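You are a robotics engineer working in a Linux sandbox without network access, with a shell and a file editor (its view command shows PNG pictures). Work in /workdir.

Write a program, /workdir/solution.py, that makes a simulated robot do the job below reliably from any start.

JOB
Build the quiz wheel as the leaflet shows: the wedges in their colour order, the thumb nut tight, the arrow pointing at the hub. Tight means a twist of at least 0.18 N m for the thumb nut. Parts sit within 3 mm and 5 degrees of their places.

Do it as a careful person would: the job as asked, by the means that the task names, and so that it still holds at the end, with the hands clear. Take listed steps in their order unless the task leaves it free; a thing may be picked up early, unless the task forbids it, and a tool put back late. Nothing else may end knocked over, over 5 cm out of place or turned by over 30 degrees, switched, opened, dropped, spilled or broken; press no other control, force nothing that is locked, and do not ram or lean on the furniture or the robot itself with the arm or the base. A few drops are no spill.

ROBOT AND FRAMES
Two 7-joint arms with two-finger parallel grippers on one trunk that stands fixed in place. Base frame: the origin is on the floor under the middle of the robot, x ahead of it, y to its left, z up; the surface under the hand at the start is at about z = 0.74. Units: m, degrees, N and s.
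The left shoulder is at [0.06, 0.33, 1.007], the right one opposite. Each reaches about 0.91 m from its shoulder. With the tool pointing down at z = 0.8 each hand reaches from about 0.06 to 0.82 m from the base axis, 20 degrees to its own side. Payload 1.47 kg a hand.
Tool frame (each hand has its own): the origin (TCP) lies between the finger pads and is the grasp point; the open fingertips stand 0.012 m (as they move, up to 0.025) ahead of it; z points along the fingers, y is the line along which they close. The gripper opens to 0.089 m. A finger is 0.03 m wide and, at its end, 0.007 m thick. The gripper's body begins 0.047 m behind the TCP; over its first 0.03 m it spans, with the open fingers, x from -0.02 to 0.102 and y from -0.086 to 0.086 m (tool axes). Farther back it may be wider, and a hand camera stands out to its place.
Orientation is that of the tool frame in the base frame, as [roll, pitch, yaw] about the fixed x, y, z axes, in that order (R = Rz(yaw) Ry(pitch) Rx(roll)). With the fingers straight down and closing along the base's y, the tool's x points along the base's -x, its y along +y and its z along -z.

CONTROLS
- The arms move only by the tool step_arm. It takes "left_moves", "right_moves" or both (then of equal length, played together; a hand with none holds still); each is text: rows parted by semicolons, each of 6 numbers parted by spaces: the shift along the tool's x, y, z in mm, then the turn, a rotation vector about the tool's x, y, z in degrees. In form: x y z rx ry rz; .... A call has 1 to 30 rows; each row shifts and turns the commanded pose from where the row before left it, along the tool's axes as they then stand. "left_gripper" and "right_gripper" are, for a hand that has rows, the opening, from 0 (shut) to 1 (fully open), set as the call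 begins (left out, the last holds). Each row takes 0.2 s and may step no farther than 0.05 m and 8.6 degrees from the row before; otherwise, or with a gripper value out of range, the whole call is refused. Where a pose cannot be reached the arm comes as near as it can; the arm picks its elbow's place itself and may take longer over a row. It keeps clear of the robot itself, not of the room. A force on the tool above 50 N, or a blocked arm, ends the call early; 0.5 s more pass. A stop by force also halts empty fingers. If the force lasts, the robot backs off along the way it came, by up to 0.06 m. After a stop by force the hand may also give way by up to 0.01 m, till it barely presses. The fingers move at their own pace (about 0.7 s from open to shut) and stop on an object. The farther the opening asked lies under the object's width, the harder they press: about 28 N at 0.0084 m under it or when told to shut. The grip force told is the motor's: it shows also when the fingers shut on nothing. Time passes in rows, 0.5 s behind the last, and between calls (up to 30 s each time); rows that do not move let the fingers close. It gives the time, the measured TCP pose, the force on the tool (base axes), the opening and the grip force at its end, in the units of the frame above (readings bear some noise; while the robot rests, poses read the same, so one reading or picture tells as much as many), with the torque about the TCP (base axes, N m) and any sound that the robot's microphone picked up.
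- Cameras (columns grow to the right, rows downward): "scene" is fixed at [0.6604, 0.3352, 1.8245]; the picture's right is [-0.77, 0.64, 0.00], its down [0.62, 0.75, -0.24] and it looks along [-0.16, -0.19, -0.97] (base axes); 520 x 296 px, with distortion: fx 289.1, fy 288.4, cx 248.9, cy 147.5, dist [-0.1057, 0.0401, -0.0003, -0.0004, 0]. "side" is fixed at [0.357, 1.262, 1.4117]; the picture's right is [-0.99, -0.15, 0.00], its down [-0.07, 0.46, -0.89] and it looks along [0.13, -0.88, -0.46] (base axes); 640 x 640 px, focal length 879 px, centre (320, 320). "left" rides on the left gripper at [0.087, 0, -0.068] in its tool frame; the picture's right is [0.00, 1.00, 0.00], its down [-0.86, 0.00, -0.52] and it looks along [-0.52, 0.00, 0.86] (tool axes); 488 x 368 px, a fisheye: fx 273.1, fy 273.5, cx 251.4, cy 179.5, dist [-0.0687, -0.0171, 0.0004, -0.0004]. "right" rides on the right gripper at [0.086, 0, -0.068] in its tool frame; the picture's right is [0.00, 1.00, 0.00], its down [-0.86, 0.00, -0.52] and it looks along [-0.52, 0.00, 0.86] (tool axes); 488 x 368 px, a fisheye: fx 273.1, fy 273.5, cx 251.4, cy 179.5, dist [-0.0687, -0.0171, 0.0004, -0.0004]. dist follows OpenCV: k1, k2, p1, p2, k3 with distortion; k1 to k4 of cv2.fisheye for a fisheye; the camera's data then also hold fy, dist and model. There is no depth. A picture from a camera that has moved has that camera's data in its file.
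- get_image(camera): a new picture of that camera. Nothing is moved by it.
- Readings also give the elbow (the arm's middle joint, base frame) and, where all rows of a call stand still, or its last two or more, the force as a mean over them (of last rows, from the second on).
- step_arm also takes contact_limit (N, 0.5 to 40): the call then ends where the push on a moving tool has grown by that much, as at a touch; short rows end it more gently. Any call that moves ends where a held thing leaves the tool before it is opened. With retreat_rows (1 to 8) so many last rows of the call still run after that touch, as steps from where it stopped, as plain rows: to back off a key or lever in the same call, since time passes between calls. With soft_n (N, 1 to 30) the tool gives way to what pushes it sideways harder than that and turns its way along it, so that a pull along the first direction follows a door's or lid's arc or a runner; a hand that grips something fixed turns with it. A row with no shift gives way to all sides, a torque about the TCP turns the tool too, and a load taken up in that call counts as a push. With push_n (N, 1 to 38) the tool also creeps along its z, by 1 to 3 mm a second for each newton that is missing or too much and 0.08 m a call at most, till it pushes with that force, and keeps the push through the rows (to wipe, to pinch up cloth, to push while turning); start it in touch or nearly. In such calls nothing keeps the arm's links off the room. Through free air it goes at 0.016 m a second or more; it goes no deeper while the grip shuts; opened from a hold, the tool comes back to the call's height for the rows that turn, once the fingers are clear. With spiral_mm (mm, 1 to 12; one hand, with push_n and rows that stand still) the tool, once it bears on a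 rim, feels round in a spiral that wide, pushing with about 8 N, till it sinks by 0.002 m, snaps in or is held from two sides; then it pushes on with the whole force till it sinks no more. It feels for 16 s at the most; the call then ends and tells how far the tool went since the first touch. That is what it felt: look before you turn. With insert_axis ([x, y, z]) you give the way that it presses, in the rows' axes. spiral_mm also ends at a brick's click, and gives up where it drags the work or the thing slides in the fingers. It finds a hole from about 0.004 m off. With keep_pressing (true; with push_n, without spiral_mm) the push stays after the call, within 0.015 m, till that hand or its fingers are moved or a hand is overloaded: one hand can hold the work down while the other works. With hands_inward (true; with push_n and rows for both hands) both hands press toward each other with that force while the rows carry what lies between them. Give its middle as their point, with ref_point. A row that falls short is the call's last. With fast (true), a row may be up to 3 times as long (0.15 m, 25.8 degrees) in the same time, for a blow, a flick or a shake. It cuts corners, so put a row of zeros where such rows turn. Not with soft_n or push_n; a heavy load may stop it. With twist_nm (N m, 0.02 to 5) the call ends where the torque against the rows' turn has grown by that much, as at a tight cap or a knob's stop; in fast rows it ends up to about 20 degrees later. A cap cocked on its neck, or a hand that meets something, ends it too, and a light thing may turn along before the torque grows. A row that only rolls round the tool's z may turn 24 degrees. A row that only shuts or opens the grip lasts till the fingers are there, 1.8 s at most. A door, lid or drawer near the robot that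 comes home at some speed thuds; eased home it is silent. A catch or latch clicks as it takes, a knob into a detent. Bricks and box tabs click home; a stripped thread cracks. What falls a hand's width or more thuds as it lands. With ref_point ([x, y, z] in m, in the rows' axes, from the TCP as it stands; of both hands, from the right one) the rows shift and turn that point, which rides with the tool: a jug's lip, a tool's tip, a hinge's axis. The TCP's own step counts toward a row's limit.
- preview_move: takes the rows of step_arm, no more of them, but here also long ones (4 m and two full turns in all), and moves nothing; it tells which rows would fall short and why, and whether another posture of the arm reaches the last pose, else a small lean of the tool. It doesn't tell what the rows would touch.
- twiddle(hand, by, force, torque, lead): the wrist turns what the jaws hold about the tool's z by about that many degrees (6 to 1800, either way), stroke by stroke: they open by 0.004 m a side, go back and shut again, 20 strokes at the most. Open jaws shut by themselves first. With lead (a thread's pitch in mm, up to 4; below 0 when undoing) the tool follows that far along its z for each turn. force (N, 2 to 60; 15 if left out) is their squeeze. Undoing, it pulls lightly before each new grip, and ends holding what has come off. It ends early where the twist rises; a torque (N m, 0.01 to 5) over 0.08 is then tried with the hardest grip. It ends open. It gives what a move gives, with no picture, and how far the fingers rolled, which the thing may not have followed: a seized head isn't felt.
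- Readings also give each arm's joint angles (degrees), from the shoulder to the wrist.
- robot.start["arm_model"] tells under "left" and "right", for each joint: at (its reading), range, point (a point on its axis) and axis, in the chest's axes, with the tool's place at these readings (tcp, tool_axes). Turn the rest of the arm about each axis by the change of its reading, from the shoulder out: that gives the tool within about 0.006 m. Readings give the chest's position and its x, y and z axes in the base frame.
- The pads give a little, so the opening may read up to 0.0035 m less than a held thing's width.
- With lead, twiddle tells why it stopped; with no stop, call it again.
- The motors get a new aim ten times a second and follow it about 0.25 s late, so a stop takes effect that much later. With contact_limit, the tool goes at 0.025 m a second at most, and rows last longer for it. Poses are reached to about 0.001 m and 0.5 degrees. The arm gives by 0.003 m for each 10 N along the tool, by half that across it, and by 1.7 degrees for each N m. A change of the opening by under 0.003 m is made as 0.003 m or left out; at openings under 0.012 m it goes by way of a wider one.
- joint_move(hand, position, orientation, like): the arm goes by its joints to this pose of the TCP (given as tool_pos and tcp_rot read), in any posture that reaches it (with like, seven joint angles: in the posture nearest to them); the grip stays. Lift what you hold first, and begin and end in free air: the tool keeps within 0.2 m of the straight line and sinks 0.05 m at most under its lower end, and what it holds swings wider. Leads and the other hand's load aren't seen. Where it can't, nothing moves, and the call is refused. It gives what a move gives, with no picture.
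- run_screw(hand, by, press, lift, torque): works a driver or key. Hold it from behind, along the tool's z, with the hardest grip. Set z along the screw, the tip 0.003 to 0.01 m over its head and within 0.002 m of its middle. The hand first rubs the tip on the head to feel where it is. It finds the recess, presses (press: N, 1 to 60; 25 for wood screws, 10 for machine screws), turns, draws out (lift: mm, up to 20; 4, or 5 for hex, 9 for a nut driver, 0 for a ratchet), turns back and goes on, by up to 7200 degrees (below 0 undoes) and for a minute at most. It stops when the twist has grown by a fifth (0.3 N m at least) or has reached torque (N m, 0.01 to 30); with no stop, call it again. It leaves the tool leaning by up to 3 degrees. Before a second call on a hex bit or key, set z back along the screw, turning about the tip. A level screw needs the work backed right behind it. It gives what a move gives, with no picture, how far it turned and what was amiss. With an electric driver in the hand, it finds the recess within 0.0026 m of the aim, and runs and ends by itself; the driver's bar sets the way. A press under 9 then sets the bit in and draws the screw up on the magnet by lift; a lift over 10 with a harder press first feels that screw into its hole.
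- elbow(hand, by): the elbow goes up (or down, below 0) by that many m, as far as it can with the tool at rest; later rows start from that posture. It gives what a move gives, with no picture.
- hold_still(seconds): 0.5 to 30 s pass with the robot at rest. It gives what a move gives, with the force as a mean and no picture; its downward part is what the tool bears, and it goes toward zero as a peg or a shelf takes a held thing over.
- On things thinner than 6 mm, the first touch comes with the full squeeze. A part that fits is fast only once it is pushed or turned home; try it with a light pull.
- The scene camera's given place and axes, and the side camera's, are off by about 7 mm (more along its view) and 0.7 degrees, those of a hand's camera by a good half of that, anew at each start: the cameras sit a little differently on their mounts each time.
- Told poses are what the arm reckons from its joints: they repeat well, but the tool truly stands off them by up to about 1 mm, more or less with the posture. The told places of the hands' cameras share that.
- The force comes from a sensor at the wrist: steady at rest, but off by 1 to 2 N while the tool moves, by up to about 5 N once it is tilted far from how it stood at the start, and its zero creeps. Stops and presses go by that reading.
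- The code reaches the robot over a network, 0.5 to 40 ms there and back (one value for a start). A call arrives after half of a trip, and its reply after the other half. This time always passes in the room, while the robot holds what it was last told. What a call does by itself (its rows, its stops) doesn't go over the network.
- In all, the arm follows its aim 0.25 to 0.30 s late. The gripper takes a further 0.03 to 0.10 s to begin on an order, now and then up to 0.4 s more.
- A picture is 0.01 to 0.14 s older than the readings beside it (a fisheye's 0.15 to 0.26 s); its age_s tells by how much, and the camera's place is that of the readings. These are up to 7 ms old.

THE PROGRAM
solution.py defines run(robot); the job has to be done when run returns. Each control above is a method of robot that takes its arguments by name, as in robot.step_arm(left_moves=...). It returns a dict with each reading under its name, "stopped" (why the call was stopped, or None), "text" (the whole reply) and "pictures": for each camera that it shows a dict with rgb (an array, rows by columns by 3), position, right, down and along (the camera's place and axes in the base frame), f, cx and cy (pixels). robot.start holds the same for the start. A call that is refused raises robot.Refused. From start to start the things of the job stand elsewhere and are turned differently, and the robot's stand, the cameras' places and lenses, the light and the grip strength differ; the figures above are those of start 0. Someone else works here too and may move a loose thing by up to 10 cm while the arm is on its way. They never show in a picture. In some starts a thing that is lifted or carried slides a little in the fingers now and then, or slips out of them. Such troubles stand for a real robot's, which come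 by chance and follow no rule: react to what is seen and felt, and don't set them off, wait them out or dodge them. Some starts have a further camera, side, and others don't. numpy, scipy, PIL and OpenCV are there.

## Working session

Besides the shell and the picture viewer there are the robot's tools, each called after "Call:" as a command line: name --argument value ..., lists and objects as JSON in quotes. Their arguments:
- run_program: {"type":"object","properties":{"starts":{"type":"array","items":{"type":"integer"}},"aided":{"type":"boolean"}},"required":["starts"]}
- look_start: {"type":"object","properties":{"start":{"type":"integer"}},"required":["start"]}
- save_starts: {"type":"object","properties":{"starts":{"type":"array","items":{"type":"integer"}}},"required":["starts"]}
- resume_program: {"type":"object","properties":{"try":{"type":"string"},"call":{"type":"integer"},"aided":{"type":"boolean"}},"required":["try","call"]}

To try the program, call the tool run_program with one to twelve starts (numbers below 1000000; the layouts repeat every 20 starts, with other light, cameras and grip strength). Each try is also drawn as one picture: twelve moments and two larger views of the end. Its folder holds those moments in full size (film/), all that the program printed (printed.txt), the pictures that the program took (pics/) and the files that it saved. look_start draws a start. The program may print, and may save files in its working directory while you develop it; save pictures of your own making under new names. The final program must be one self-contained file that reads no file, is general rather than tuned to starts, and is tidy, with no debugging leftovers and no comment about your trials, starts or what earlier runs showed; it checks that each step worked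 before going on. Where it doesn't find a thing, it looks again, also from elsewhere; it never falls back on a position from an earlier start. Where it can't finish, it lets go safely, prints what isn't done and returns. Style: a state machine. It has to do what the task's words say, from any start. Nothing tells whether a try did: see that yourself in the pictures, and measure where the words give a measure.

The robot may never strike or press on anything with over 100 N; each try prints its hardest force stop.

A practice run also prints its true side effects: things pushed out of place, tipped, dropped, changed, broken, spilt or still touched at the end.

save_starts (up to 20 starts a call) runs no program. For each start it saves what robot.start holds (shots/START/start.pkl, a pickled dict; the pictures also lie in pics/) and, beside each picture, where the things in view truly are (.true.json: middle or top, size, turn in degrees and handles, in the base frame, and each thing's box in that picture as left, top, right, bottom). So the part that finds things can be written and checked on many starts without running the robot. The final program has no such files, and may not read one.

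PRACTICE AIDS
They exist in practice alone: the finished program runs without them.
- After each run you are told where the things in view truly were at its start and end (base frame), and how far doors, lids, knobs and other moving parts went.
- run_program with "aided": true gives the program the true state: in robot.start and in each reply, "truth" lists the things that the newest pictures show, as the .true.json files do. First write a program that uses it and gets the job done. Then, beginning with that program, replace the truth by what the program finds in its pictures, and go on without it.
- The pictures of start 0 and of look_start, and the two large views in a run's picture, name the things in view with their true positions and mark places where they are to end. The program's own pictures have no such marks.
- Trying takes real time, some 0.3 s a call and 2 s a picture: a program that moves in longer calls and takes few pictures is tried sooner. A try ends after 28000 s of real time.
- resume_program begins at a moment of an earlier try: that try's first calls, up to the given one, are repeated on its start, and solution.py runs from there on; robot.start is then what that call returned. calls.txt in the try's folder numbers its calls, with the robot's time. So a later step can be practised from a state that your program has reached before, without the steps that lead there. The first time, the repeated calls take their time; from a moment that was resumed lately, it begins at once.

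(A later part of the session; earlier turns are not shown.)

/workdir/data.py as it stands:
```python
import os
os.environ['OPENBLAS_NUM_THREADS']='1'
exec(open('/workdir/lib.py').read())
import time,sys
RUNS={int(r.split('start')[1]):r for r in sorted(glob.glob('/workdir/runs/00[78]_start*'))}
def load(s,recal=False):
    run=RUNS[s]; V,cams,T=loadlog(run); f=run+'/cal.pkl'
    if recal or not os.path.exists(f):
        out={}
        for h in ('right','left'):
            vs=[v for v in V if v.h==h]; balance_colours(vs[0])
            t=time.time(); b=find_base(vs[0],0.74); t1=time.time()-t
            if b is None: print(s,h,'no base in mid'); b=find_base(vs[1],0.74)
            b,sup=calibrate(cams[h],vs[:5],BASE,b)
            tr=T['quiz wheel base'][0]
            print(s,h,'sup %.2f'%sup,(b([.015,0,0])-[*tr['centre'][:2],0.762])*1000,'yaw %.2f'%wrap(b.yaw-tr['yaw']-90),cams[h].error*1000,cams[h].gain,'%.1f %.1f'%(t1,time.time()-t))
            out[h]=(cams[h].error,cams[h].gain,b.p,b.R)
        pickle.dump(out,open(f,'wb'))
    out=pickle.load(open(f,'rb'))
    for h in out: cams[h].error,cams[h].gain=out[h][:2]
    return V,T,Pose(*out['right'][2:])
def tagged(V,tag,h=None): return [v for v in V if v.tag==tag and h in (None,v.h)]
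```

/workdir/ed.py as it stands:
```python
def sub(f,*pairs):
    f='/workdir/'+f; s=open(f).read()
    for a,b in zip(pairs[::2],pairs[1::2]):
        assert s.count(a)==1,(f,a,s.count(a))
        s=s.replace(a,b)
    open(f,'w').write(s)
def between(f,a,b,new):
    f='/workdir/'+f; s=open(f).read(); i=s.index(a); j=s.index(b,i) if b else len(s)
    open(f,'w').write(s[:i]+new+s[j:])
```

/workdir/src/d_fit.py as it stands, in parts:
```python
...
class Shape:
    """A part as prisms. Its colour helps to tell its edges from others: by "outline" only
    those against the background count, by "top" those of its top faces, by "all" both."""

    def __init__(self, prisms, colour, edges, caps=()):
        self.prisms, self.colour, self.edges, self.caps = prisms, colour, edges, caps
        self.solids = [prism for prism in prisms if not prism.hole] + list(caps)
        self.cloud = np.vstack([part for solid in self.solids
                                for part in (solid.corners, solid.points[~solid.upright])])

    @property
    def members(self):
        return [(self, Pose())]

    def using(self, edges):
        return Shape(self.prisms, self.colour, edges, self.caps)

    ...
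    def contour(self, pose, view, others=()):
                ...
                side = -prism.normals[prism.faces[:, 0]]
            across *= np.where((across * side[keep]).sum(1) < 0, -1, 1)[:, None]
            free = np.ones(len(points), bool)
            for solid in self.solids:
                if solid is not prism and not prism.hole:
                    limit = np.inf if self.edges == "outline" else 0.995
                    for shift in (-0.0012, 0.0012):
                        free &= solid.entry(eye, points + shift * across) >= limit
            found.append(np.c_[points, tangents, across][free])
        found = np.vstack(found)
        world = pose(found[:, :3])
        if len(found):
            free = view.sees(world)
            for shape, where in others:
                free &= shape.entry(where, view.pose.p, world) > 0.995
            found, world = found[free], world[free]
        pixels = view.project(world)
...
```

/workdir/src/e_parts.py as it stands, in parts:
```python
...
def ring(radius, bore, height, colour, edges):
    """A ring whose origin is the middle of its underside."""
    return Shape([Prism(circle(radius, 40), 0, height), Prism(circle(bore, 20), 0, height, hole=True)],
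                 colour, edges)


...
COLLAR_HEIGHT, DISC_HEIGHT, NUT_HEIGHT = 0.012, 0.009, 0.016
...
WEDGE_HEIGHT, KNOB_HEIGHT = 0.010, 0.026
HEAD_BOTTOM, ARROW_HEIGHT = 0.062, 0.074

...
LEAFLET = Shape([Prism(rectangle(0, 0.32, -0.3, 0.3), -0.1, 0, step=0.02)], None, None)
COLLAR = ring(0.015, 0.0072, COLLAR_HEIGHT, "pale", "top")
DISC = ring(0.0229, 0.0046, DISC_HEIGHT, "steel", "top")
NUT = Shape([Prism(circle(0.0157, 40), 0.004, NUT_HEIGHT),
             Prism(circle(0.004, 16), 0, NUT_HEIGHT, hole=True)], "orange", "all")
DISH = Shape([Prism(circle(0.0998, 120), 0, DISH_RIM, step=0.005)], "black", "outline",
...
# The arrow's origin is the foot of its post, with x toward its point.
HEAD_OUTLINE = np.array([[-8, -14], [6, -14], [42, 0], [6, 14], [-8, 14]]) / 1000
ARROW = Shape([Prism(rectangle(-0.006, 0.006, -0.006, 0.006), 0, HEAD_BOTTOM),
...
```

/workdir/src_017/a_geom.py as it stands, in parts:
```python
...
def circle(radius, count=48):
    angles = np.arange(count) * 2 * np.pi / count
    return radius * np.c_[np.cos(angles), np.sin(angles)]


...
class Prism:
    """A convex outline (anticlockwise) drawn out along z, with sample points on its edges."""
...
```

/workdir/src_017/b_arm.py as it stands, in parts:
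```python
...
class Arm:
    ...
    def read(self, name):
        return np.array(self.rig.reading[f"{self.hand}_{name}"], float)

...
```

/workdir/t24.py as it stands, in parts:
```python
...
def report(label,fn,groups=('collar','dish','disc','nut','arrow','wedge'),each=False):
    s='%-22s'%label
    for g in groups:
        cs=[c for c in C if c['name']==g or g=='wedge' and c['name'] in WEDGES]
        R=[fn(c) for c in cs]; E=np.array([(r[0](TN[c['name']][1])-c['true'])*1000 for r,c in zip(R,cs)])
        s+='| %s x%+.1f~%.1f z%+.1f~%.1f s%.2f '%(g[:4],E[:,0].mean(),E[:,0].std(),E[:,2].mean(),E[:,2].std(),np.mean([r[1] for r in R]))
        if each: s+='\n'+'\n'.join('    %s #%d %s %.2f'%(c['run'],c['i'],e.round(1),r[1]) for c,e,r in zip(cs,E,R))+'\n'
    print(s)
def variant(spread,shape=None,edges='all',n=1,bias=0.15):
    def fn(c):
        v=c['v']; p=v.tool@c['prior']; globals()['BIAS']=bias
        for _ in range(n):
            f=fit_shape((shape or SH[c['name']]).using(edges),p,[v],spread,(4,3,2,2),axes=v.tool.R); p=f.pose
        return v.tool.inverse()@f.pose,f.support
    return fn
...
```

```bash
cd /workdir; python3 sm.py 017; python3 t23.py 017 arrow; cat tr.sh; ./tr.sh 017_start17 'STATE ARROW' 220 | head -70
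```

```text
017_start1 ov6 lc0 slid@COL[-3.6, 0.3, 3.7][0.2, -2.0, -0.2] spiral@COL COL0.4 spiral@DIS DIS0.2 !WED:the green wedge slipped out of the fingers DIS0.9 pull:N pull:Y TIG8.4 r1050 r900 r139 T-0.18 TIG1.3 spiral@ARR ARR0.8 chk sup 0.76 n209 [-0.5 3.2 1.5] [ 1.7 -1.8 0.7]
017_start3 ov5 lc0 spiral@COL COL-0.1 slid@DIS[-0.7, 0.1, -3.1][-0.5, -2.6, -0.1] spiral@DIS DIS-0.0 lo@red0.35 slid@WED[3.7, 0.1, -0.3][-0.9, -0.0, 4.6] DIS0.5 pull:Y TIG7.6 r1090 r900 r63 T-0.2 TIG0.6 ARR0.7 chk sup 0.76 n200 [ 0.8 -1.7 0.5] [-0.7 -2.1 -0.1]
017_start6 ov4 lc0 spiral@COL COL0.7 DIS0.7 spiral@DIS DIS1.3 pull:Y TIG8.3 r1090 r900 r64 T-0.27 TIG1.0 ARR2.8 chk sup 0.78 n190 [ 0.4 -2.1 1.5] [-1.1 -2.5 0.1]
017_start9 ov3 lc0 slid@COL[-3.9, 0.2, 2.1][0.6, -2.6, -2.0] spiral@COL COL1.1 DIS1.1 slid@WED[-1.5, 1.0, 3.5][0.4, -3.3, 0.4] spiral@DIS DIS1.6 pull:Y TIG8.7 r1090 r880 r109 T-0.13 TIG1.6 slid@ARR[6.5, -1.0, -0.9][0.8, 4.8, -2.2] ARR1.6 chk sup 0.76 n197 [-0.4 -2.8 1.3] [-1.4 -1.4 -0.1]
017_start10 ov33 lc8 spiral@COL COL0.6 slid@DIS[-1.0, -0.1, -3.1][0.9, -2.3, 4.0] slid@DIS[-3.1, -0.2, -0.9][0.9, -2.5, 4.0] spiral@DIS DIS0.6 !WED:the blue wedge is not where it was !DIS:the disc is nowhere in view !DIS:left hand: the arm fell short !DIS:left hand: the arm fell short !DIS:the disc is nowhere in view !DIS:the disc is nowhere in view !DIS:the disc is nowhere in view
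017_start17 ov2 lc0 spiral@COL COL0.3 DIS0.7 DIS1.1 pull:Y TIG7.4 r1090 r900 r63 T-0.2 TIG0.3 spiral@ARR spiral@ARR ARR-6.0 chk sup 0.08 n175 [-0.4 2.4 0.5] [-0.9 1.4 -0.4] spiral@ARR ARR0.6 chk sup 0.87 n178 [-0.5 -0.7 0.4] [-0.9 1.3 0.3]
017_start18 ov6 lc1 spiral@COL COL-0.6 DIS-0.7 spiral@DIS DIS0.1 pull:N pull:N pull:Y TIG8.4 r1100 r890 r63 T-0.06 TIG1.2 !ARR:the arrow slipped out of the fingers ARR0.9 chk sup 0.84 n192 [-0.7 2. 1.1] [ 1.5 -1.6 0.2]
017_start19 ov3 lc0 spiral@COL COL0.7 slid@DIS[-3.5, 0.9, -0.6][-0.9, -2.3, -4.1] slid@DIS[-4.0, 0.8, -0.0][-1.7, -1.5, -4.3] spiral@DIS DIS0.6 slid@WED[-1.4, -0.6, 3.6][0.7, -2.6, 0.9] spiral@DIS DIS1.0 pull:Y TIG8.7 r1050 r900 r132 T-0.17 TIG1.1 !ARR:something is in the fingers' way at the arrow !ARR:something is in the fingers' way at the arrow !ARR:something is in the fingers' way at the arrow !ARR:something is in the fingers' way at the arrow !ARR:something is in the fingers' way at the arrow !ARR:something is in the fingers' way at the arrow
runs/017_start1
  #117 arrow  r nom-true [-1.7  4.3  1.6] est-true [-2.4  4.3  1.6] tilt 95/94 
  #118 arrow  r nom-true [-1.   1.8  0.2] est-true [-1.7  1.8  0.2] tilt 43/41 
  #121 arrow  l nom-true [-0.8  0.3  3.1] est-true [-1.5  0.3  2.5] tilt 41/41 
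  #122 arrow  l nom-true [-0.6  0.1  2.8] est-true [-2.1 -0.1  2.1] tilt 0/1 base err(tool) [-0.3 -0.7  0.2]  REL [-1.8  0.6  1.9]
runs/017_start3
  #104 arrow  r nom-true [0.2 0.6 0.2] est-true [0.2 0.5 1.7] tilt 3/2 
  #105 arrow  r nom-true [ 0.6  0.6 -0.4] est-true [0.6 0.6 0.4] tilt 1/1 base err(tool) [ 1.4  0.8 -0.8]  REL [-0.9 -0.2  1.2]
runs/017_start6
  #102 arrow  r nom-true [-0.2  0.4  3.3] est-true [-0.9  0.5  2.3] tilt 97/97 
  #103 arrow  r nom-true [-0.  -0.5  3.1] est-true [ 0.  -0.4  1.3] tilt 55/55 
  #106 arrow  l nom-true [-2.7  0.1  1.9] est-true [-1.9  0.1  2.1] tilt 56/55 
  #107 arrow  l nom-true [-2.2 -0.6  0.2] est-true [-1.9 -0.1 -0.3] tilt 1/2 base err(tool) [-0.7  0.7  0.7]  REL [-1.2 -0.8 -1. ]
runs/017_start9
  #104 arrow  r nom-true [-3.6  0.   0.3] est-true [-3.5 -0.1  2. ] tilt 2/2 
  #105 arrow  r nom-true [-3.2 -0.1  0.5] est-true [0.3 0.1 1.2] tilt 3/3 base err(tool) [0.6 0.1 0.5]  REL [-0.3 -0.   0.8]
runs/017_start10
runs/017_start17
  #98 arrow  r nom-true [-1.6  0.8  1.1] est-true [-1.8  0.8  1. ] tilt 97/96 
  #99 arrow  r nom-true [-0.2 -0.2  0.8] est-true [-0.4 -0.2  0.7] tilt 46/45 
  #102 arrow  l nom-true [-1.   0.2  0.1] est-true [-1.3  0.   0.5] tilt 45/45 
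  #103 arrow  l nom-true [-1.1 -0.2  0.4] est-true [-2.  -0.6  1.3] tilt 1/1 base err(tool) [-0.1 -1.3 -0.7]  REL [-2.   0.7  2. ]
  #113 arrow  r nom-true [ 0.9 -0.  -0.6] est-true [ 0.7 -0.   0.5] tilt 88/87 
  #114 arrow  r nom-true [ 0.1 -0.4 -2. ] est-true [-0.1 -0.4 -0.9] tilt 55/55 
  #117 arrow  l nom-true [-1.6  0.1  2.1] est-true [-1.5  0.3  2. ] tilt 55/55 
  #118 arrow  l nom-true [-1.8 -1.   1.5] est-true [-1.8 -1.   1.4] tilt 0/0 base err(tool) [-0.2 -1.8 -0.7]  REL [-1.6  0.8  2. ]
runs/017_start18
  #106 arrow  r nom-true [-1.3 -0.1  1. ] est-true [-1.  -0.3  1.2] tilt 83/83 
  #117 arrow  r nom-true [-1.  -0.5  0.6] est-true [-1.3 -0.4  0.2] tilt 87/88 
  #118 arrow  r nom-true [-1.4 -1.  -0.3] est-true [-0.5 -0.8 -0.3] tilt 51/52 
  #121 arrow  l nom-true [-1.4  0.3  0.5] est-true [-1.8  0.7  0.6] tilt 52/52 
  #122 arrow  l nom-true [-0.4  0.6 -0.2] est-true [-0.9  0.5  0.8] tilt 0/0 base err(tool) [ 0.3  0.2 -0.4]  REL [-1.2  0.4  1.2]
runs/017_start19
#!/bin/sh
# tr.sh run [from pattern]
cat runs/$1/trace.txt | sed 's/array//g; s/np.float64//g' | sed -n "/${2:-look_closely}/,\$p" | awk '/look #/{split($2,a,"#"); n=a[2]; next} {print (n!=""?"#" n:"") $0; n=""}' | grep -v "^  File\|^    [a-z~^]\|^Traceback\|^      *[~^]" | cut -c1-${3:-230}
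STATE ARROW call 508 t 910.5
#96  look_closely call 519 cpu 3.8 ('arrow', '[ 452.9 -308.4  761.9] yaw 126.9 tilt 95.7')
  plan_grip call 519 cpu 4.0 ('post', 'cost 3.5 lean 6 roll 37 open 19')
#97   fit take arrow sup 0.93 n94 moved [-1.6 -1.1 -0.2] [ 1.1 -0.9 -0.1]
   call 525 step_arm right {'contact_limit': 4} ->  [ 439.8 -318.2  782.1] F [-0.2, 0.2, -0.4] T [-0.05, 0.01, -0.01] w 0.0191 t 942.7
#98   fit measure_held arrow sup 1.00 n5 moved [-0.   0.   0.1] [-0.1  0.2 -0.2]
  measure_held call 528 cpu 0.0 (([-0.2,  0. , -0.1]), 'mir', ([0., 0., 0.]), ([0., 0., 0.]), 0.012)
  take call 528 cpu 0.1 ('arrow', 0.012, ([-0.2,  0. , -0.1]))
#99   fit measure_held arrow sup 0.99 n5 moved [ 0. -0.  0.] [ 0.2  0.3 -0.2]
  measure_held call 532 cpu 0.0 (([-0.2,  0. , -0.1]), 'mir', ([-0.,  0.,  0.]), ([0., 0., 0.]), 0.012)
#100   fit pass_over arrow sup 0.91 n78 moved [-0.4 -2.6 -1.9] [ 0.9 -0.  -0.1]
#101   fit take arrow sup 0.81 n75 moved [-1.1  1.   0.2] [0.1 0.1 0.3]
   call 539 step_arm left {'contact_limit': 4} ->  [ 417.8 -102.2  920.2] F [-0.2, -0.2, 0.7] T [0.09, -0.02, 0.02] w 0.0423 t 963.5
#102   fit measure_held arrow sup 0.68 n128 moved [ 0.1  0.  -0. ] [-0.2 -0.1  0. ]
  measure_held call 542 cpu 0.7 (([-0.2, -0. ,  0.4]), 'mir', ([0., 0., 0.]), ([-0.2,  0.1,  0.1]), 0.0281)
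  take call 542 cpu 0.8 ('arrow', 0.0281, ([-0.3, -0. ,  0.4]))
  let_go arrow [157.  183.5 102.3] yaw 178.1 tilt 45.7 F [-0.6  0.1 -1.2] call 542
#103   fit measure_held arrow sup 0.84 n138 moved [-1.4  0.2  0. ] [-0.1  1.  -0.4]
  measure_held call 549 cpu 0.0 (([-1.6, -0.5,  0.7]), 'mir', ([ 0., -0., -0.]), ([-0. , -0.9,  0.4]), 0.0281)
   fit follow_base group2 sup 0.73 n146 moved [ 0.3  1.4 -0.1] [ 0.  -0.   0.5]
   call 553 step_arm left {'contact_limit': 5} -> row 6 (left): touch [440.6  30.4 842.4] F [-0.2, -0.3, 1.3] T [0.1, 0.0, -0.01] w 0.0281 t 984.2
   call 554 step_arm left {'push_n': 10, 'spiral_mm': 5} ->  [438.9  25.8 839.7] F [0.4, 1.3, 8.5] T [0.17, -0.08, 0.0] w 0.0283 t 1001.3
      text: the left tool went since the first touch: [-0.0024, -0.004, -0.0026]
   call 555 step_arm left {'contact_limit': 5} -> row 3 (left): touch [438.7  25.9 839.7] F [-0.3, -0.1, 1.1] T [0.06, 0.01, -0.01] w 0.0283 t 1002.4
   call 556 step_arm left {'push_n': 10, 'spiral_mm': 5} ->  [436.7  20.9 835.6] F [1.6, -3.2, 6.9] T [-0.1, -0.13, -0.03] w 0.0276 t 1019.6
      text: the left tool went since the first touch: [-0.0024, -0.0048, -0.004]
   call 557 step_arm left {'contact_limit': 5} -> row 3 (left): touch [436.3  20.7 835.7] F [-0.1, -0.1, 1.9] T [0.07, 0.02, -0.01] w 0.0276 t 1020.7
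   call 558 step_arm left {'push_n': 15} ->  [437.5  20.  835.7] F [-3.5, 1.9, 13.6] T [0.25, 0.2, 0.0] w 0.0276 t 1022.2
  let_go arrow [125.1  10.8  -8. ] yaw -178.9 tilt 1.2 F [-3.5  1.9 13.6] call 558
#104   fit follow_base group2 sup 0.99 n248 moved [-0.1 -1.6  0. ] [ 0.  -0.  -0.5]
  follow_wheel call 565 cpu 0.7 {0: '-5.0/1.0', 1: '-3.8/1.7', 2: '-5.0/3.1', 3: '-5.7/4.0', 4: '-5.8/1.3', 5: '-5.3/0.8', 6: '-5.6/0.5', 7: '-5.4/0.3'}
   call 567 step_arm left {'contact_limit': 4} ->  [438.1  30.2 837. ] F [0.0, -0.2, 0.7] T [0.03, 0.02, 0.0] w 0.0 t 1036.2
  feel_top call 567 cpu 0.0 -6.0
STATE CHECK call 567 t 1036.2
#105   fit follow_base group2 sup 0.99 n243 moved [-0.1  0.2  0. ] [ 0. -0.  0.]
  follow_wheel call 571 cpu 0.7 {0: '-3.5/1.2', 1: '-3.8/2.0', 2: '-5.0/3.2', 3: '-5.7/4.0', 4: '-5.8/1.7', 5: '-5.3/0.7', 6: '-5.5/0.3', 7: '-5.3/0.1'}
#107   fit check arrow sup 0.08 n175 moved [-0.4  2.4  0.5] [-0.9  1.4 -0.4]
STATE ARROW call 577 t 1046.3
#111  look_closely call 590 cpu 10.3 ('arrow', '[395.9  -1.2 767.2] yaw -164.9 tilt 87.7')
  plan_grip call 590 cpu 7.3 ('post', 'cost 0.9 lean 3 roll 123 open 26')
#112   fit take arrow sup 0.83 n120 moved [-0.6 -0.1 -0.1] [-0.7  0.4 -0. ]
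   call 595 step_arm right {'contact_limit': 4} ->  [414.4  -6.8 790.8] F [-0.2, 0.3, -0.2] T [-0.06, 0.0, 0.0] w 0.0265 t 1094.1
#113   fit measure_held arrow sup 1.00 n12 moved [-0.  -0.1  0.1] [ 0.1  0.2 -0.1]
  measure_held call 598 cpu 0.0 (([-0.2,  0. ,  1.2]), 'mir', ([0., 0., 0.]), ([0., 0., 0.]), 0.012)
  take call 598 cpu 0.2 ('arrow', 0.012, ([-0.2,  0. ,  1.2]))
#114   fit measure_held arrow sup 1.00 n12 moved [ 0.  0. -0.] [-0.   0.2 -0.3]
  measure_held call 603 cpu 0.0 (([-0.2,  0. ,  1.2]), 'mir', ([-0.,  0.,  0.]), ([0., 0., 0.]), 0.012)
#115   fit pass_over arrow sup 0.95 n83 moved [-0.5  0.1 -3.4] [ 1.2 -0.3  0. ]
#116   fit take arrow sup 0.95 n89 moved [ 0.6  0.4 -0.2] [-0.1 -0.5  0.3]
   call 610 step_arm left {'contact_limit': 4} ->  [ 419.5 -100.1  917.4] F [-0.2, -0.3, 0.5] T [0.08, -0.02, 0.01] w 0.0421 t 1119.8
#117   fit measure_held arrow sup 0.76 n138 moved [-0.9  0.3  0. ] [-0.6  0.6 -0.7]
  measure_held call 613 cpu 0.8 (([ 0.5,  0.9, -0.1]), 'mir', ([0., 0., 0.]), ([-0.9,  0.6,  0.2]), 0.0281)
  take call 613 cpu 0.9 ('arrow', 0.0281, ([ 0.5,  0.9, -0.1]))
  let_go arrow [170.2 189.3 110.4] yaw 80.9 tilt 55.2 F [ 0.2  0.  -1.4] call 613
   call 617 joint_move right {} ->  [ 350.2 -439.6 1000.3] F [-0.1, 0.4, -0.6] T [-0.07, 0.01, -0.01] w 0.026 t 1134.1
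#118   fit measure_held arrow sup 0.80 n148 moved [-0.3  0.4  0.1] [ 0.1  0.3 -0.2]
  measure_held call 621 cpu 0.0 (([ 0.3,  0.4, -0.1]), 'mir', ([-0.,  0.,  0.]), ([-0.7,  0.4,  0.4]), 0.0281)
   fit follow_base group2 sup 0.75 n128 moved [ 0.2  1.9 -0.1] [-0.  -0.   0.7]
   call 623 step_arm left {'contact_limit': 5} -> row 6 (left): touch [442.5  30.4 841.3] F [-0.1, -0.6, 1.1] T [0.13, -0.07, -0.04] w 0.0281 t 1145.8
   call 624 step_arm left {'push_n': 10, 'spiral_mm': 5} -> row 4 (left): it sank and bears again, or is held from two sides [439.3  29.1 824.3] F [0.2, -0.4, 1.2] T [0.11, -0.05, -0.05] w 0.0281 t 1151.0
      text: the left tool went since the first touch: [-0.0038, -0.001, -0.0169]
   call 625 step_arm left {'contact_limit': 5} -> row 3 (left): touch [439.4  29.2 824.3] F [-0.5, -0.6, 1.5] T [0.13, -0.04, -0.05] w 0.0281 t 1152.5
   call 626 step_arm left {'push_n': 15} ->  [440.7  29.2 824.1] F [-4.0, 1.8, 15.4] T [0.22, 0.2, -0.08] w 0.0281 t 1154.0
  let_go arrow [123.3   1.1 -18.6] yaw 179.7 tilt 0.3 F [-4.   1.8 15.4] call 626
#119   fit follow_base group2 sup 0.98 n248 moved [-0.2 -2.   0. ] [ 0.  -0.  -0.7]
  follow_wheel call 633 cpu 0.6 {0: '-3.6/1.4', 1: '-3.9/2.0', 2: '-5.0/3.0', 3: '-5.7/4.0', 4: '-5.7/1.4', 5: '-6.9/2.4', 6: '-5.5/0.2', 7: '-5.5/0.3'}
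   call 635 step_arm left {'contact_limit': 4} -> row 14 (left): touch [438.5  30.1 843.3] F [0.1, -0.6, 1.1] T [0.08, 0.04, -0.01] w 0.0 t 1168.0
   call 636 step_arm left {'push_n': 25} ->  [439.6  28.8 843.6] F [-6.5, 3.6, 24.7] T [0.38, 0.37, -0.02] w 0.0 t 1169.9
  feel_top call 636 cpu 0.0 0.6
STATE CHECK call 636 t 1169.9
```

```bash
cd /workdir; cat vf.py; Z=2 N=2 python3 vf.py 017_start17 103 118; grep -n "follow_base" runs/017_start*/trace.txt | awk '{print $1,$6,$7,$9,$10,$11,$12,$13,$14,$15,$16,$17,$18}' | awk '$2<0.85' | head -50
```

```text
# vf.py run idx... : draw the fits made on these views
exec(open('data.py').read())
run='runs/'+sys.argv[1]; V,cams,T=loadlog(run); F=pickle.load(open(run+'/fits.pkl','rb'))
SH={'base':BASE,'collar':COLLAR,'disc':DISC,'nut':NUT,'dish':DISH,'arrow':ARROW,**WEDGES}
ims=[]
z=int(os.environ.get('Z',3)); box=int(os.environ.get('B',220))
for i in map(int,sys.argv[2:]):
    v=V[i]; v.camera.error,v.camera.gain=v.more
    th=[(SH[f[1]].using(f[7]),Pose(f[5],f[6])) for f in F if i in f[2] and f[1] in SH and f[0] not in('measure_held','follow_wheel') and (f[0]!='follow_base' or box>300)]
    if os.environ.get('RAW'):
        im=draw(v,[],z=z)
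    else: im=draw(v,th,z=z)
    c=v.project(v.tool([0,0,0.02])) if not os.environ.get('C') else v.centre
    ims.append(cv2.getRectSubPix(im,(min(box,488)*z,min(box,368)*z),(float(round(c[0]*z)),float(round(min(c[1],368-min(box,368)/2)*z)))))
sheet(ims,min(len(ims),int(os.environ.get('N',3))))
runs/017_start1/trace.txt:70: 0.78 n47 [0.3 1.3 0. ] [-0. -0. -0.6]   
runs/017_start1/trace.txt:97: 0.83 n173 [-0. 0.7 0.1] [-0. 0. -0.2]    
runs/017_start1/trace.txt:120: 0.76 n110 [0.1 0.4 0. ] [-0. 0. 0.1]   
runs/017_start1/trace.txt:145: 0.84 n233 [ 0.4 -0.2 0.1] [-0. -0. 0.1]   
runs/017_start1/trace.txt:168: 0.80 n147 [ 0.1 0.3 -0.1] [-0. -0. -0.1]   
runs/017_start1/trace.txt:211: 0.78 n231 [-0.2 0.4 -0. ] [ 0. 0. -0.1]  
runs/017_start1/trace.txt:236: 0.74 n245 [-0.2 0.3 -0. ] [ 0. 0. -0.1]  
runs/017_start1/trace.txt:261: 0.79 n160 [ 0.5 0.1 -0. ] [-0. 0. 0.2]  
runs/017_start1/trace.txt:284: 0.84 n168 [ 0.3 0.5 -0. ] [-0. 0. 0.1]  
runs/017_start1/trace.txt:308: 0.83 n204 [0.2 0.4 0. ] [0. 0. 0.]   
runs/017_start1/trace.txt:395: 0.74 n213 [ 0. 1. -0.1] [-0. 0. -0.]   
runs/017_start10/trace.txt:63: 0.82 n40 [-0. -0.1 0. ] [-0. -0. 0.]   
runs/017_start10/trace.txt:90: 0.78 n170 [-0.5 0.5 0.1] [-0. -0. -0.]    
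runs/017_start10/trace.txt:113: 0.84 n233 [-0.2 -0.2 0. ] [-0. -0. 0.1]   
runs/017_start10/trace.txt:118: 0.81 n267 [-0.1 -0.2 -0. ] [ 0. 0. -0.]  
runs/017_start10/trace.txt:160: 0.79 n266 [-0.2 0.3 -0. ] [-0. 0. -0.]   
runs/017_start10/trace.txt:179: 0.71 n178 [ 0.5 -0.8 -0. ] [ 0. 0. -0.] 
runs/017_start10/trace.txt:207: 0.72 n215 [ 0.6 0.3 -0. ] [-0. 0. -0.1]  
runs/017_start10/trace.txt:231: 0.80 n258 [ 0.4 0.1 -0. ] [ 0. 0. -0.1] 
runs/017_start10/trace.txt:254: 0.80 n229 [ 0.9 0.3 -0. ] [-0. 0. 0.1]  
runs/017_start10/trace.txt:277: 0.72 n166 [ 0.4 0.3 -0. ] [-0. 0. 0.2]  
runs/017_start17/trace.txt:87: 0.83 n188 [ 0.2 -0.5 0.1] [-0. 0. 0.]   
runs/017_start17/trace.txt:110: 0.75 n200 [0.2 0.1 0. ] [0. 0. 0.]   
runs/017_start17/trace.txt:133: 0.84 n164 [ 0.6 -0.2 0. ] [-0. 0. -0.1]  
runs/017_start17/trace.txt:157: 0.80 n186 [ 0.3 -0.2 -0. ] [ 0. 0. -0.] 
runs/017_start17/trace.txt:162: 0.82 n275 [-0.1 -0.1 0. ] [ 0. -0. 0.1]  
runs/017_start17/trace.txt:180: 0.81 n151 [-0.1 0.2 -0. ] [ 0. 0. -0.1]  
runs/017_start17/trace.txt:203: 0.84 n194 [ 0.2 -0.3 0. ] [ 0. -0. 0.] 
runs/017_start17/trace.txt:226: 0.83 n227 [0. 0.1 0. ] [-0. 0. 0.]   
runs/017_start17/trace.txt:353: 0.73 n146 [ 0.3 1.4 -0.1] [ 0. -0. 0.5]  
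runs/017_start17/trace.txt:406: 0.75 n128 [ 0.2 1.9 -0.1] [-0. -0. 0.7]   
runs/017_start18/trace.txt:93: 0.77 n175 [-0.2 -0.5 0.1] [ 0. -0. -0.]   
runs/017_start18/trace.txt:116: 0.82 n98 [-0.4 -0.6 0.1] [-0. -0. 0.3]    
runs/017_start18/trace.txt:121: 0.83 n265 [0.3 0.5 0. ] [ 0. 0. -0.2]  
runs/017_start18/trace.txt:141: 0.82 n149 [ 0.1 -0.4 0. ] [ 0. -0. -0.1] 
runs/017_start18/trace.txt:146: 0.80 n266 [-0.1 0.1 -0. ] [-0. 0. 0.2]   
runs/017_start18/trace.txt:164: 0.75 n174 [-0.3 0.1 -0. ] [-0. 0. -0.]   
runs/017_start18/trace.txt:169: 0.79 n266 [ 0.2 0.1 -0. ] [-0. 0. 0.]  
runs/017_start18/trace.txt:187: 0.80 n229 [-0. 0.5 0. ] [ 0. -0. -0.1]  
runs/017_start18/trace.txt:210: 0.81 n258 [-0.3 0.4 0. ] [-0. 0. -0.]   
runs/017_start18/trace.txt:233: 0.78 n217 [0. 0.7 0. ] [-0. -0. 0.]   
runs/017_start18/trace.txt:256: 0.83 n173 [ 0. -0. 0.] [-0. -0. 0.]   
runs/017_start19/trace.txt:63: 0.69 n39 [ 0.3 -0.1 0. ] [-0. -0. 0.1]  
runs/017_start19/trace.txt:135: 0.84 n213 [0.3 1. 0. ] [-0. 0. -0.2]   
runs/017_start19/trace.txt:158: 0.74 n180 [ 0. 0.9 -0. ] [-0. -0. -0.2]  
runs/017_start19/trace.txt:181: 0.79 n197 [-0.2 0.6 0. ] [-0. 0. -0.2]   
runs/017_start19/trace.txt:204: 0.80 n195 [-0.3 0.1 0. ] [ 0. -0. -0.]  
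runs/017_start19/trace.txt:230: 0.82 n230 [-0.2 0.1 0. ] [ 0. -0. 0.]  
runs/017_start19/trace.txt:253: 0.79 n170 [ 0.1 -0.2 0. ] [-0. 0. 0.1]  
runs/017_start19/trace.txt:278: 0.79 n181 [0.5 1.1 0.1] [-0. 0. -0.1]    
```

View /workdir/v/a.png

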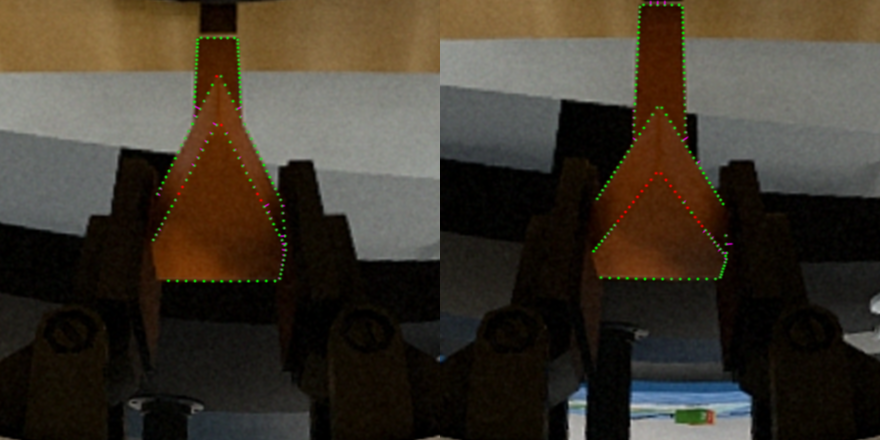

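```bash
cd /workdir; B=488 Z=2 N=2 C=1 python3 vf.py 017_start17 103 118
```

```text
(no output)
```

View /workdir/v/a.png

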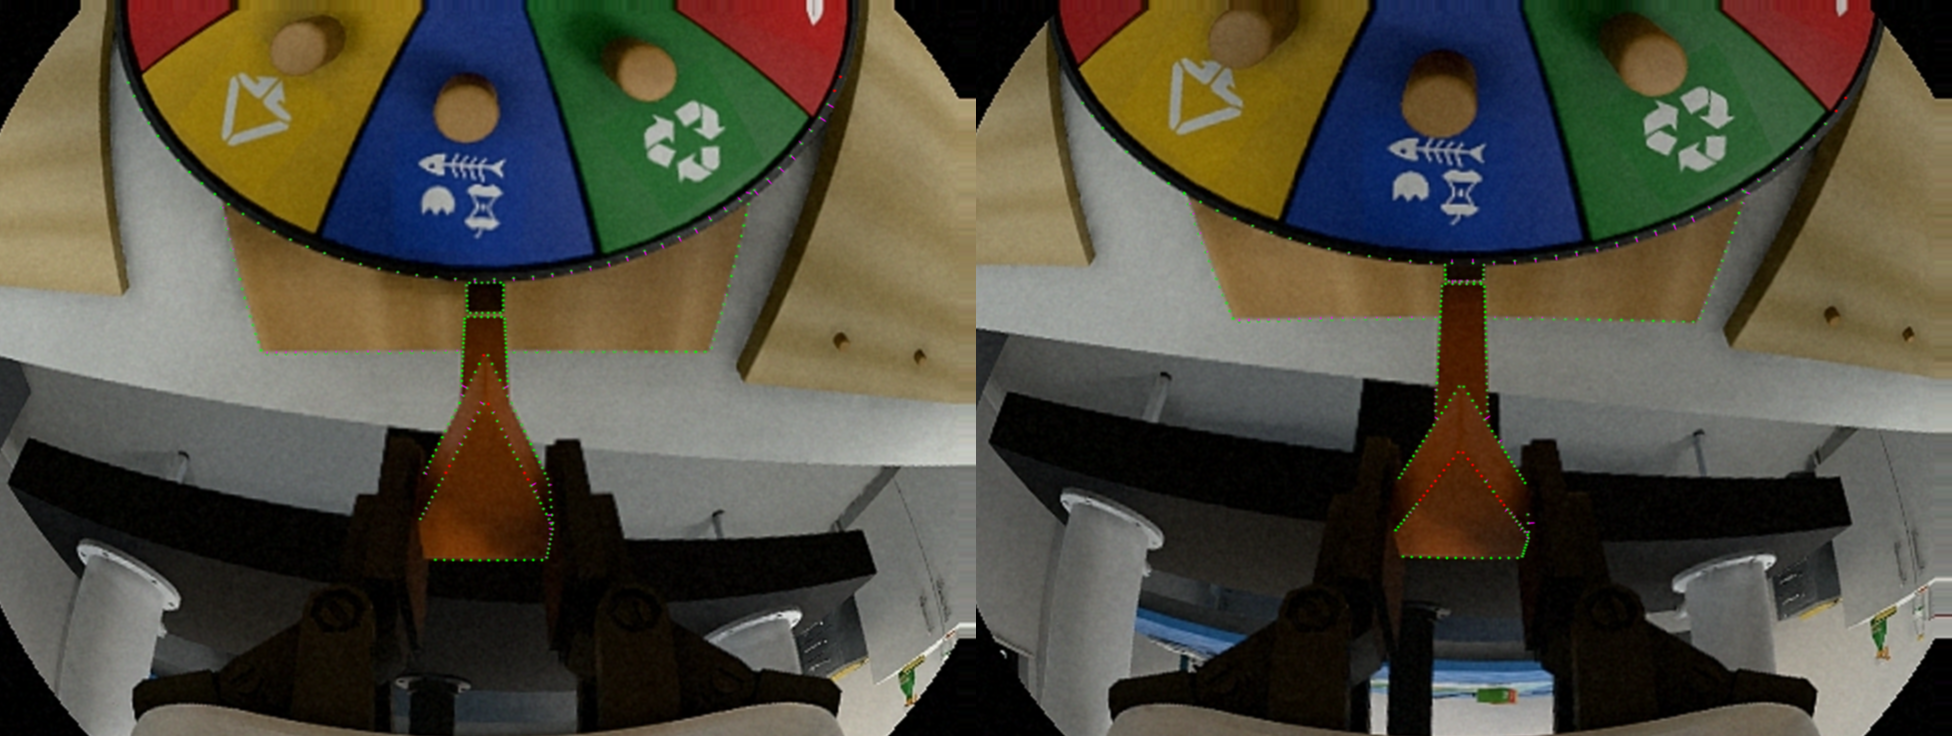

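```bash
cd /workdir; python3 - <<'E'
from ed import *
sub('src/e_parts.py',
'''COLLAR = ring(0.015, 0.0072, COLLAR_HEIGHT, "pale", "top")
DISC = ring(0.0229, 0.0046, DISC_HEIGHT, "steel", "top")
NUT = Shape([Prism(circle(0.0157, 40), 0.004, NUT_HEIGHT),
             Prism(circle(0.004, 16), 0, NUT_HEIGHT, hole=True)], "orange", "all")''',
'''# Sizes are those of the edges that show in a picture, which lie a little inside the bevels.
COLLAR = ring(0.01465, 0.0081, COLLAR_HEIGHT, "pale", "top")
DISC = ring(0.0226, 0.005, DISC_HEIGHT, "steel", "top")
NUT = Shape([Prism(circle(0.0151, 40), 0.004, NUT_HEIGHT),
             Prism(circle(0.00435, 16), 0, NUT_HEIGHT, hole=True)], "orange", "all")''',
'np.array([[-8, -14], [6, -14], [42, 0], [6, 14], [-8, 14]]) / 1000',
'np.array([[-7, -13.55], [6.5, -13.55], [41.4, 0], [6.5, 13.55], [-7, 13.55]]) / 1000',
'HEAD_BOTTOM, ARROW_HEIGHT = 0.062, 0.074','HEAD_BOTTOM, ARROW_HEIGHT = 0.0623, 0.074')
E
cat > t27.py <<'E'
__name__='x'; exec(open('t24.py').read())
for e in ('all','outline'):
    for lab,sp in (('free',[.003,.0005,.003,1,2,3]),('mid',[.001,.0005,.001,1,2,3]),('xt',[.0005,.0005,.002,1,2,3]),('zt',[.001,.0005,.0003,1,2,3])):
        report(e+' '+lab,variant(sp,None,e))
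E
python3 t27.py; for p in collar nut disc; do python3 t21.py $p | tail -4; done
```

```text
all free              | coll x-0.2~0.6 z-0.1~0.5 s0.80 | dish x-0.0~0.7 z-1.8~0.2 s0.95 | disc x-0.1~0.5 z+0.2~0.4 s0.85 | nut x-0.2~0.9 z+0.1~0.4 s0.80 | arro x-0.3~0.6 z-0.1~1.1 s0.84 | wedg x-0.2~0.6 z+0.3~0.8 s0.84 
all mid               | coll x-0.3~0.6 z-0.0~0.4 s0.79 | dish x-0.1~0.7 z-1.7~0.2 s0.95 | disc x-0.2~0.5 z+0.3~0.4 s0.84 | nut x-0.5~0.8 z+0.4~0.4 s0.79 | arro x-0.7~1.0 z+0.2~1.1 s0.83 | wedg x-0.2~0.6 z+0.1~0.7 s0.84 
all xt                | coll x-0.1~0.6 z-0.3~0.4 s0.79 | dish x-0.0~0.7 z-1.8~0.2 s0.95 | disc x-0.1~0.5 z+0.3~0.3 s0.83 | nut x-0.3~0.8 z+0.2~0.3 s0.79 | arro x-0.5~1.3 z-0.0~1.3 s0.82 | wedg x-0.4~0.6 z+0.4~0.6 s0.85 
all zt                | coll x-0.8~0.5 z+0.5~0.5 s0.78 | dish x-0.2~0.8 z-0.8~1.0 s0.84 | disc x-0.4~0.6 z+0.6~0.6 s0.84 | nut x-1.1~1.0 z+1.2~1.0 s0.74 | arro x-1.1~0.9 z+0.7~1.0 s0.83 | wedg x+0.1~0.6 z-0.6~0.6 s0.81 
outline free          | coll x-0.5~0.7 z+0.0~0.6 s0.57 | dish x-0.0~0.7 z-1.9~0.2 s0.88 | disc x-0.1~0.4 z+0.3~0.6 s0.11 | nut x-0.2~0.9 z+0.1~0.4 s0.70 | arro x+0.0~1.0 z-0.4~1.0 s0.83 | wedg x-0.3~0.6 z+0.3~0.7 s0.97 
outline mid           | coll x-0.5~0.6 z+0.0~0.5 s0.57 | dish x-0.0~0.7 z-1.6~0.6 s0.85 | disc x-0.2~0.5 z+0.4~0.6 s0.11 | nut x-0.6~0.8 z+0.5~0.4 s0.69 | arro x-0.6~1.1 z+0.1~1.1 s0.82 | wedg x-0.2~0.6 z+0.1~0.7 s0.97 
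outline xt            | coll x-0.1~0.7 z-0.3~0.5 s0.57 | dish x+0.0~0.6 z-1.9~0.2 s0.88 | disc x-0.2~0.6 z+0.3~0.5 s0.11 | nut x-0.3~0.8 z+0.2~0.3 s0.70 | arro x-0.4~1.3 z-0.1~1.3 s0.82 | wedg x-0.4~0.6 z+0.5~0.6 s0.97 
outline zt            | coll x-0.9~0.5 z+0.5~0.5 s0.57 | dish x-0.2~0.8 z-0.8~1.0 s0.77 | disc x-0.4~0.4 z+0.6~0.7 s0.11 | nut x-1.1~1.0 z+1.2~1.0 s0.63 | arro x-1.1~0.9 z+0.7~1.0 s0.83 | wedg x+0.1~0.6 z-0.6~0.6 s0.94 
017_start6 18 near d0.19 tilt 38 ['0.64 n106 e0.7 t38']
near 8 found 8 false 0 sup 0.76 err 1.18
far 14 found 8 false 2 sup 0.87 err 1.45
29 s
near 14 found 14 false 0 sup 0.93 err 0.76
far 37 found 37 false 3 sup 0.96 err 1.03
30 s
017_start9 14 near d0.21 tilt 0 []
near 23 found 22 false 2 sup 0.87 err 0.83
far 37 found 35 false 54 sup 0.89 err 1.42
178 s
```

```bash
cd /workdir; cat t21.py; python3 t21.py collar; sed -i 's/ring(0.01465, 0.0081,/ring(0.015, 0.0072,/' src/e_parts.py; python3 t21.py collar; sed -i 's/ring(0.015, 0.0072,/ring(0.01465, 0.0081,/' src/e_parts.py
```

```text
# ring finder on all logged view pairs: t21.py name
exec(open('data.py').read())
name=sys.argv[1]; shape={'disc':DISC,'collar':COLLAR,'nut':NUT}[name]; TN={'disc':'hub disc','collar':'bearing collar','nut':'thumb nut'}[name]
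def pairs():
    f='/tmp/pairs_%s.pkl'%name
    if os.path.exists(f) and not os.environ.get('NEW'): return pickle.load(open(f,'rb'))
    out=[]
    for run in sorted(glob.glob('runs/0*_start*')):
        if not os.path.exists(run+'/log.pkl') or int(run[5:8])<7: continue
        if int(run[5:8]) in(7,8): V,T,_=load(int(run.split('start')[1])) if RUNS[int(run.split('start')[1])].endswith(run) else ([],0,0)
        elif int(run[5:8])>=17: V,_,T=loadlog(run)
        else: continue
        i=0
        while i<len(V)-1:
            a,b=V[i:i+2]
            ok=a.tag==b.tag and a.h==b.h=='right' and a.tag not in('cal','mid') and 0.06<np.linalg.norm(a.tool.p-b.tool.p)<0.16 and a.tool.gap(b.tool)[1]<40
            t=[t for t in a.truth if t['name']==TN]
            if ok and t:
                if a.more: a.camera.error,a.camera.gain=a.more
                c=np.array(t[0]['centre'])
                if a.sees(c[None],25)[0] and b.sees(c[None],25)[0] and c[2]<0.79 and np.abs(a.camera.error).sum()>0 and a.tool.p[2]>0.8:
                    out.append((run[5:],i,c,t[0]['tilt'],[(v.raw.astype(np.uint8),v.told.p,v.told.R,v.focal,v.centre,v.dist,v.tool.p,v.tool.R,v.camera.error.copy(),v.camera.gain.copy()) for v in (a,b)]))
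                i+=1
            i+=1
    pickle.dump(out,open(f,'wb')); return out
def mk(d):
    v=View.__new__(View); v.raw=d[0].astype(np.float32); v.told=Pose(d[1],d[2]); v.focal,v.centre,v.dist=d[3:6]; v.tool=Pose(d[6],d[7]); v.camera=Camera(); v.camera.error,v.camera.gain=d[8:10]; v.fingers=finger_blocks(.089); v.maps={}; return v
if __name__=='__main__':
    res={'near':[],'far':[]}; t0=time.time()
    for run,i,c,tilt,ds in pairs():
        vs=[mk(d) for d in ds]; dist=np.linalg.norm(vs[0].pose.p-c)
        if dist>0.45 or (name=='collar' and c[2]>0.766): continue
        fits=find_rings(vs,0.74,shape); h=shape.prisms[1].height/2
        good=[f for f in fits if np.linalg.norm(f.pose(h*Z)-c)<0.008]; bad=[f for f in fits if f not in good]
        k='near' if dist<0.24 else 'far'
        e=np.linalg.norm(good[0].pose(h*Z)-c)*1000 if good else None
        res[k].append((bool(good),len(bad),good[0].support if good else 0,e))
        if not good or (k=='near' and (bad or e>2.5 or abs(good[0].pose.tilt-tilt)>5 or good[0].support<0.7)):
            print(run,i,k,'d%.2f'%dist,'tilt',tilt,['%.2f n%d e%.1f t%.0f'%(f.support,f.count,np.linalg.norm(f.pose(h*Z)-c)*1000,f.pose.tilt) for f in fits])
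    for k,r in res.items(): print(k,len(r),'found',sum(x[0] for x in r),'false',sum(x[1] for x in r),'sup %.2f'%np.mean([x[2] for x in r if x[0]]),'err %.2f'%np.mean([x[3] for x in r if x[0]]))
    print('%.0f s'%(time.time()-t0))
017_start1 5 far d0.41 tilt 45 []
017_start1 14 far d0.41 tilt 45 []
017_start1 18 near d0.21 tilt 45 ['0.66 n110 e1.2 t49']
017_start3 5 far d0.42 tilt 45 []
017_start3 14 far d0.42 tilt 45 []
017_start3 18 near d0.20 tilt 45 ['0.70 n113 e1.1 t47']
017_start6 5 far d0.42 tilt 38 []
017_start6 14 far d0.42 tilt 38 []
017_start6 18 near d0.19 tilt 38 ['0.64 n106 e0.7 t38']
near 8 found 8 false 0 sup 0.76 err 1.18
far 14 found 8 false 2 sup 0.87 err 1.45
22 s
017_start1 14 far d0.41 tilt 45 []
017_start3 5 far d0.42 tilt 45 []
017_start3 14 far d0.42 tilt 45 []
017_start6 5 far d0.42 tilt 38 []
near 8 found 8 false 0 sup 0.91 err 1.28
far 14 found 10 false 4 sup 0.84 err 1.86
23 s
```

```bash
cd /workdir; cp src_017/e_parts.py /tmp/e_old.py; python3 - <<'E'
from ed import *
sub('src/e_parts.py',
'''# Sizes are those of the edges that show in a picture, which lie a little inside the bevels.
COLLAR = ring(0.01465, 0.0081, COLLAR_HEIGHT, "pale", "top")
DISC = ring(0.0226, 0.005, DISC_HEIGHT, "steel", "top")
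NUT = Shape([Prism(circle(0.0151, 40), 0.004, NUT_HEIGHT),
             Prism(circle(0.00435, 16), 0, NUT_HEIGHT, hole=True)], "orange", "all")''',
'''COLLAR = ring(0.015, 0.0073, COLLAR_HEIGHT, "pale", "top")
DISC = ring(0.0229, 0.0046, DISC_HEIGHT, "steel", "top")
NUT = Shape([Prism(circle(0.0156, 40), 0.004, NUT_HEIGHT),
             Prism(circle(0.004, 16), 0, NUT_HEIGHT, hole=True)], "orange", "all")''',
'np.array([[-7, -13.55], [6.5, -13.55], [41.4, 0], [6.5, 13.55], [-7, 13.55]]) / 1000',
'np.array([[-7.5, -14], [6.5, -14], [42, 0], [6.5, 14], [-7.5, 14]]) / 1000',
'HEAD_BOTTOM, ARROW_HEIGHT = 0.0623, 0.074','HEAD_BOTTOM, ARROW_HEIGHT = 0.062, 0.074')
sub('src/d_fit.py',
'''those of its top faces, by "all" both."""

    def __init__(self, prisms, colour, edges, caps=()):
        self.prisms, self.colour, self.edges, self.caps = prisms, colour, edges, caps
''','''those of its top faces, by "all" both.
    The edges show so far inside the true ones as trim tells."""

    def __init__(self, prisms, colour, edges, caps=(), trim=0.0):
        self.prisms, self.colour, self.edges, self.caps, self.trim = prisms, colour, edges, caps, trim
''',
'''    def using(self, edges):
        return Shape(self.prisms, self.colour, edges, self.caps)''','''    def using(self, edges, trim=0.0):
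        return Shape(self.prisms, self.colour, edges, self.caps, trim)''',
'found.append(np.c_[points, tangents, across][free])','found.append(np.c_[points - self.trim * across, tangents, across][free])')
sub('t24.py',"def variant(spread,shape=None,edges='all',n=1,bias=0.15):","def variant(spread,shape=None,edges='all',n=1,bias=0.15,trim=0):",".using(edges)",".using(edges,trim)")
E
cat > t27.py <<'E'
__name__='x'; exec(open('t24.py').read())
for t in (.0003,.0004,.0005):
    for lab,sp in (('free',[.003,.0005,.003,1,2,3]),('xt',[.0007,.0005,.002,1,2,3])):
        report('%s %s'%(t,lab),variant(sp,None,'all',trim=t))
E
python3 t27.py
```

```text
0.0003 free           | coll x-0.5~0.6 z+0.1~0.6 s0.77 | dish x+0.2~0.7 z-2.2~0.2 s0.95 | disc x+0.0~0.5 z+0.1~0.4 s0.85 | nut x-0.8~0.8 z+0.7~0.4 s0.80 | arro x-0.5~0.8 z+0.1~1.0 s0.74 | wedg x+0.4~0.6 z-0.7~0.7 s0.84 
0.0003 xt             | coll x-0.2~0.6 z-0.3~0.4 s0.77 | dish x+0.2~0.7 z-2.1~0.2 s0.95 | disc x-0.0~0.5 z+0.2~0.3 s0.84 | nut x-0.6~0.8 z+0.5~0.3 s0.80 | arro x-0.7~1.2 z+0.2~1.1 s0.76 | wedg x+0.3~0.7 z-0.4~0.6 s0.84 
0.0004 free           | coll x+0.2~0.6 z-0.6~0.5 s0.79 | dish x+0.3~0.7 z-2.3~0.2 s0.95 | disc x+0.2~0.5 z-0.1~0.4 s0.84 | nut x-0.5~0.8 z+0.4~0.4 s0.79 | arro x-0.2~0.9 z-0.4~1.0 s0.71 | wedg x+0.6~0.7 z-1.0~0.7 s0.82 
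0.0004 xt             | coll x+0.1~0.6 z-0.5~0.4 s0.78 | dish x+0.3~0.7 z-2.1~0.5 s0.92 | disc x+0.1~0.5 z+0.1~0.3 s0.84 | nut x-0.4~0.8 z+0.3~0.3 s0.79 | arro x-0.5~1.2 z-0.1~1.1 s0.72 | wedg x+0.4~0.7 z-0.7~0.6 s0.82 
0.0005 free           | coll x+0.6~0.6 z-1.1~0.4 s0.80 | dish x+0.4~0.7 z-2.4~0.3 s0.94 | disc x+0.5~0.5 z-0.3~0.4 s0.83 | nut x-0.2~0.8 z+0.1~0.4 s0.78 | arro x+0.3~1.0 z-0.9~1.0 s0.66 | wedg x+0.8~0.8 z-1.3~0.7 s0.81 
0.0005 xt             | coll x+0.3~0.6 z-0.8~0.4 s0.79 | dish x+0.4~0.7 z-2.2~0.5 s0.92 | disc x+0.2~0.5 z-0.1~0.4 s0.83 | nut x-0.3~0.8 z+0.2~0.3 s0.78 | arro x-0.2~1.2 z-0.5~1.1 s0.67 | wedg x+0.6~0.8 z-0.9~0.6 s0.81 
```

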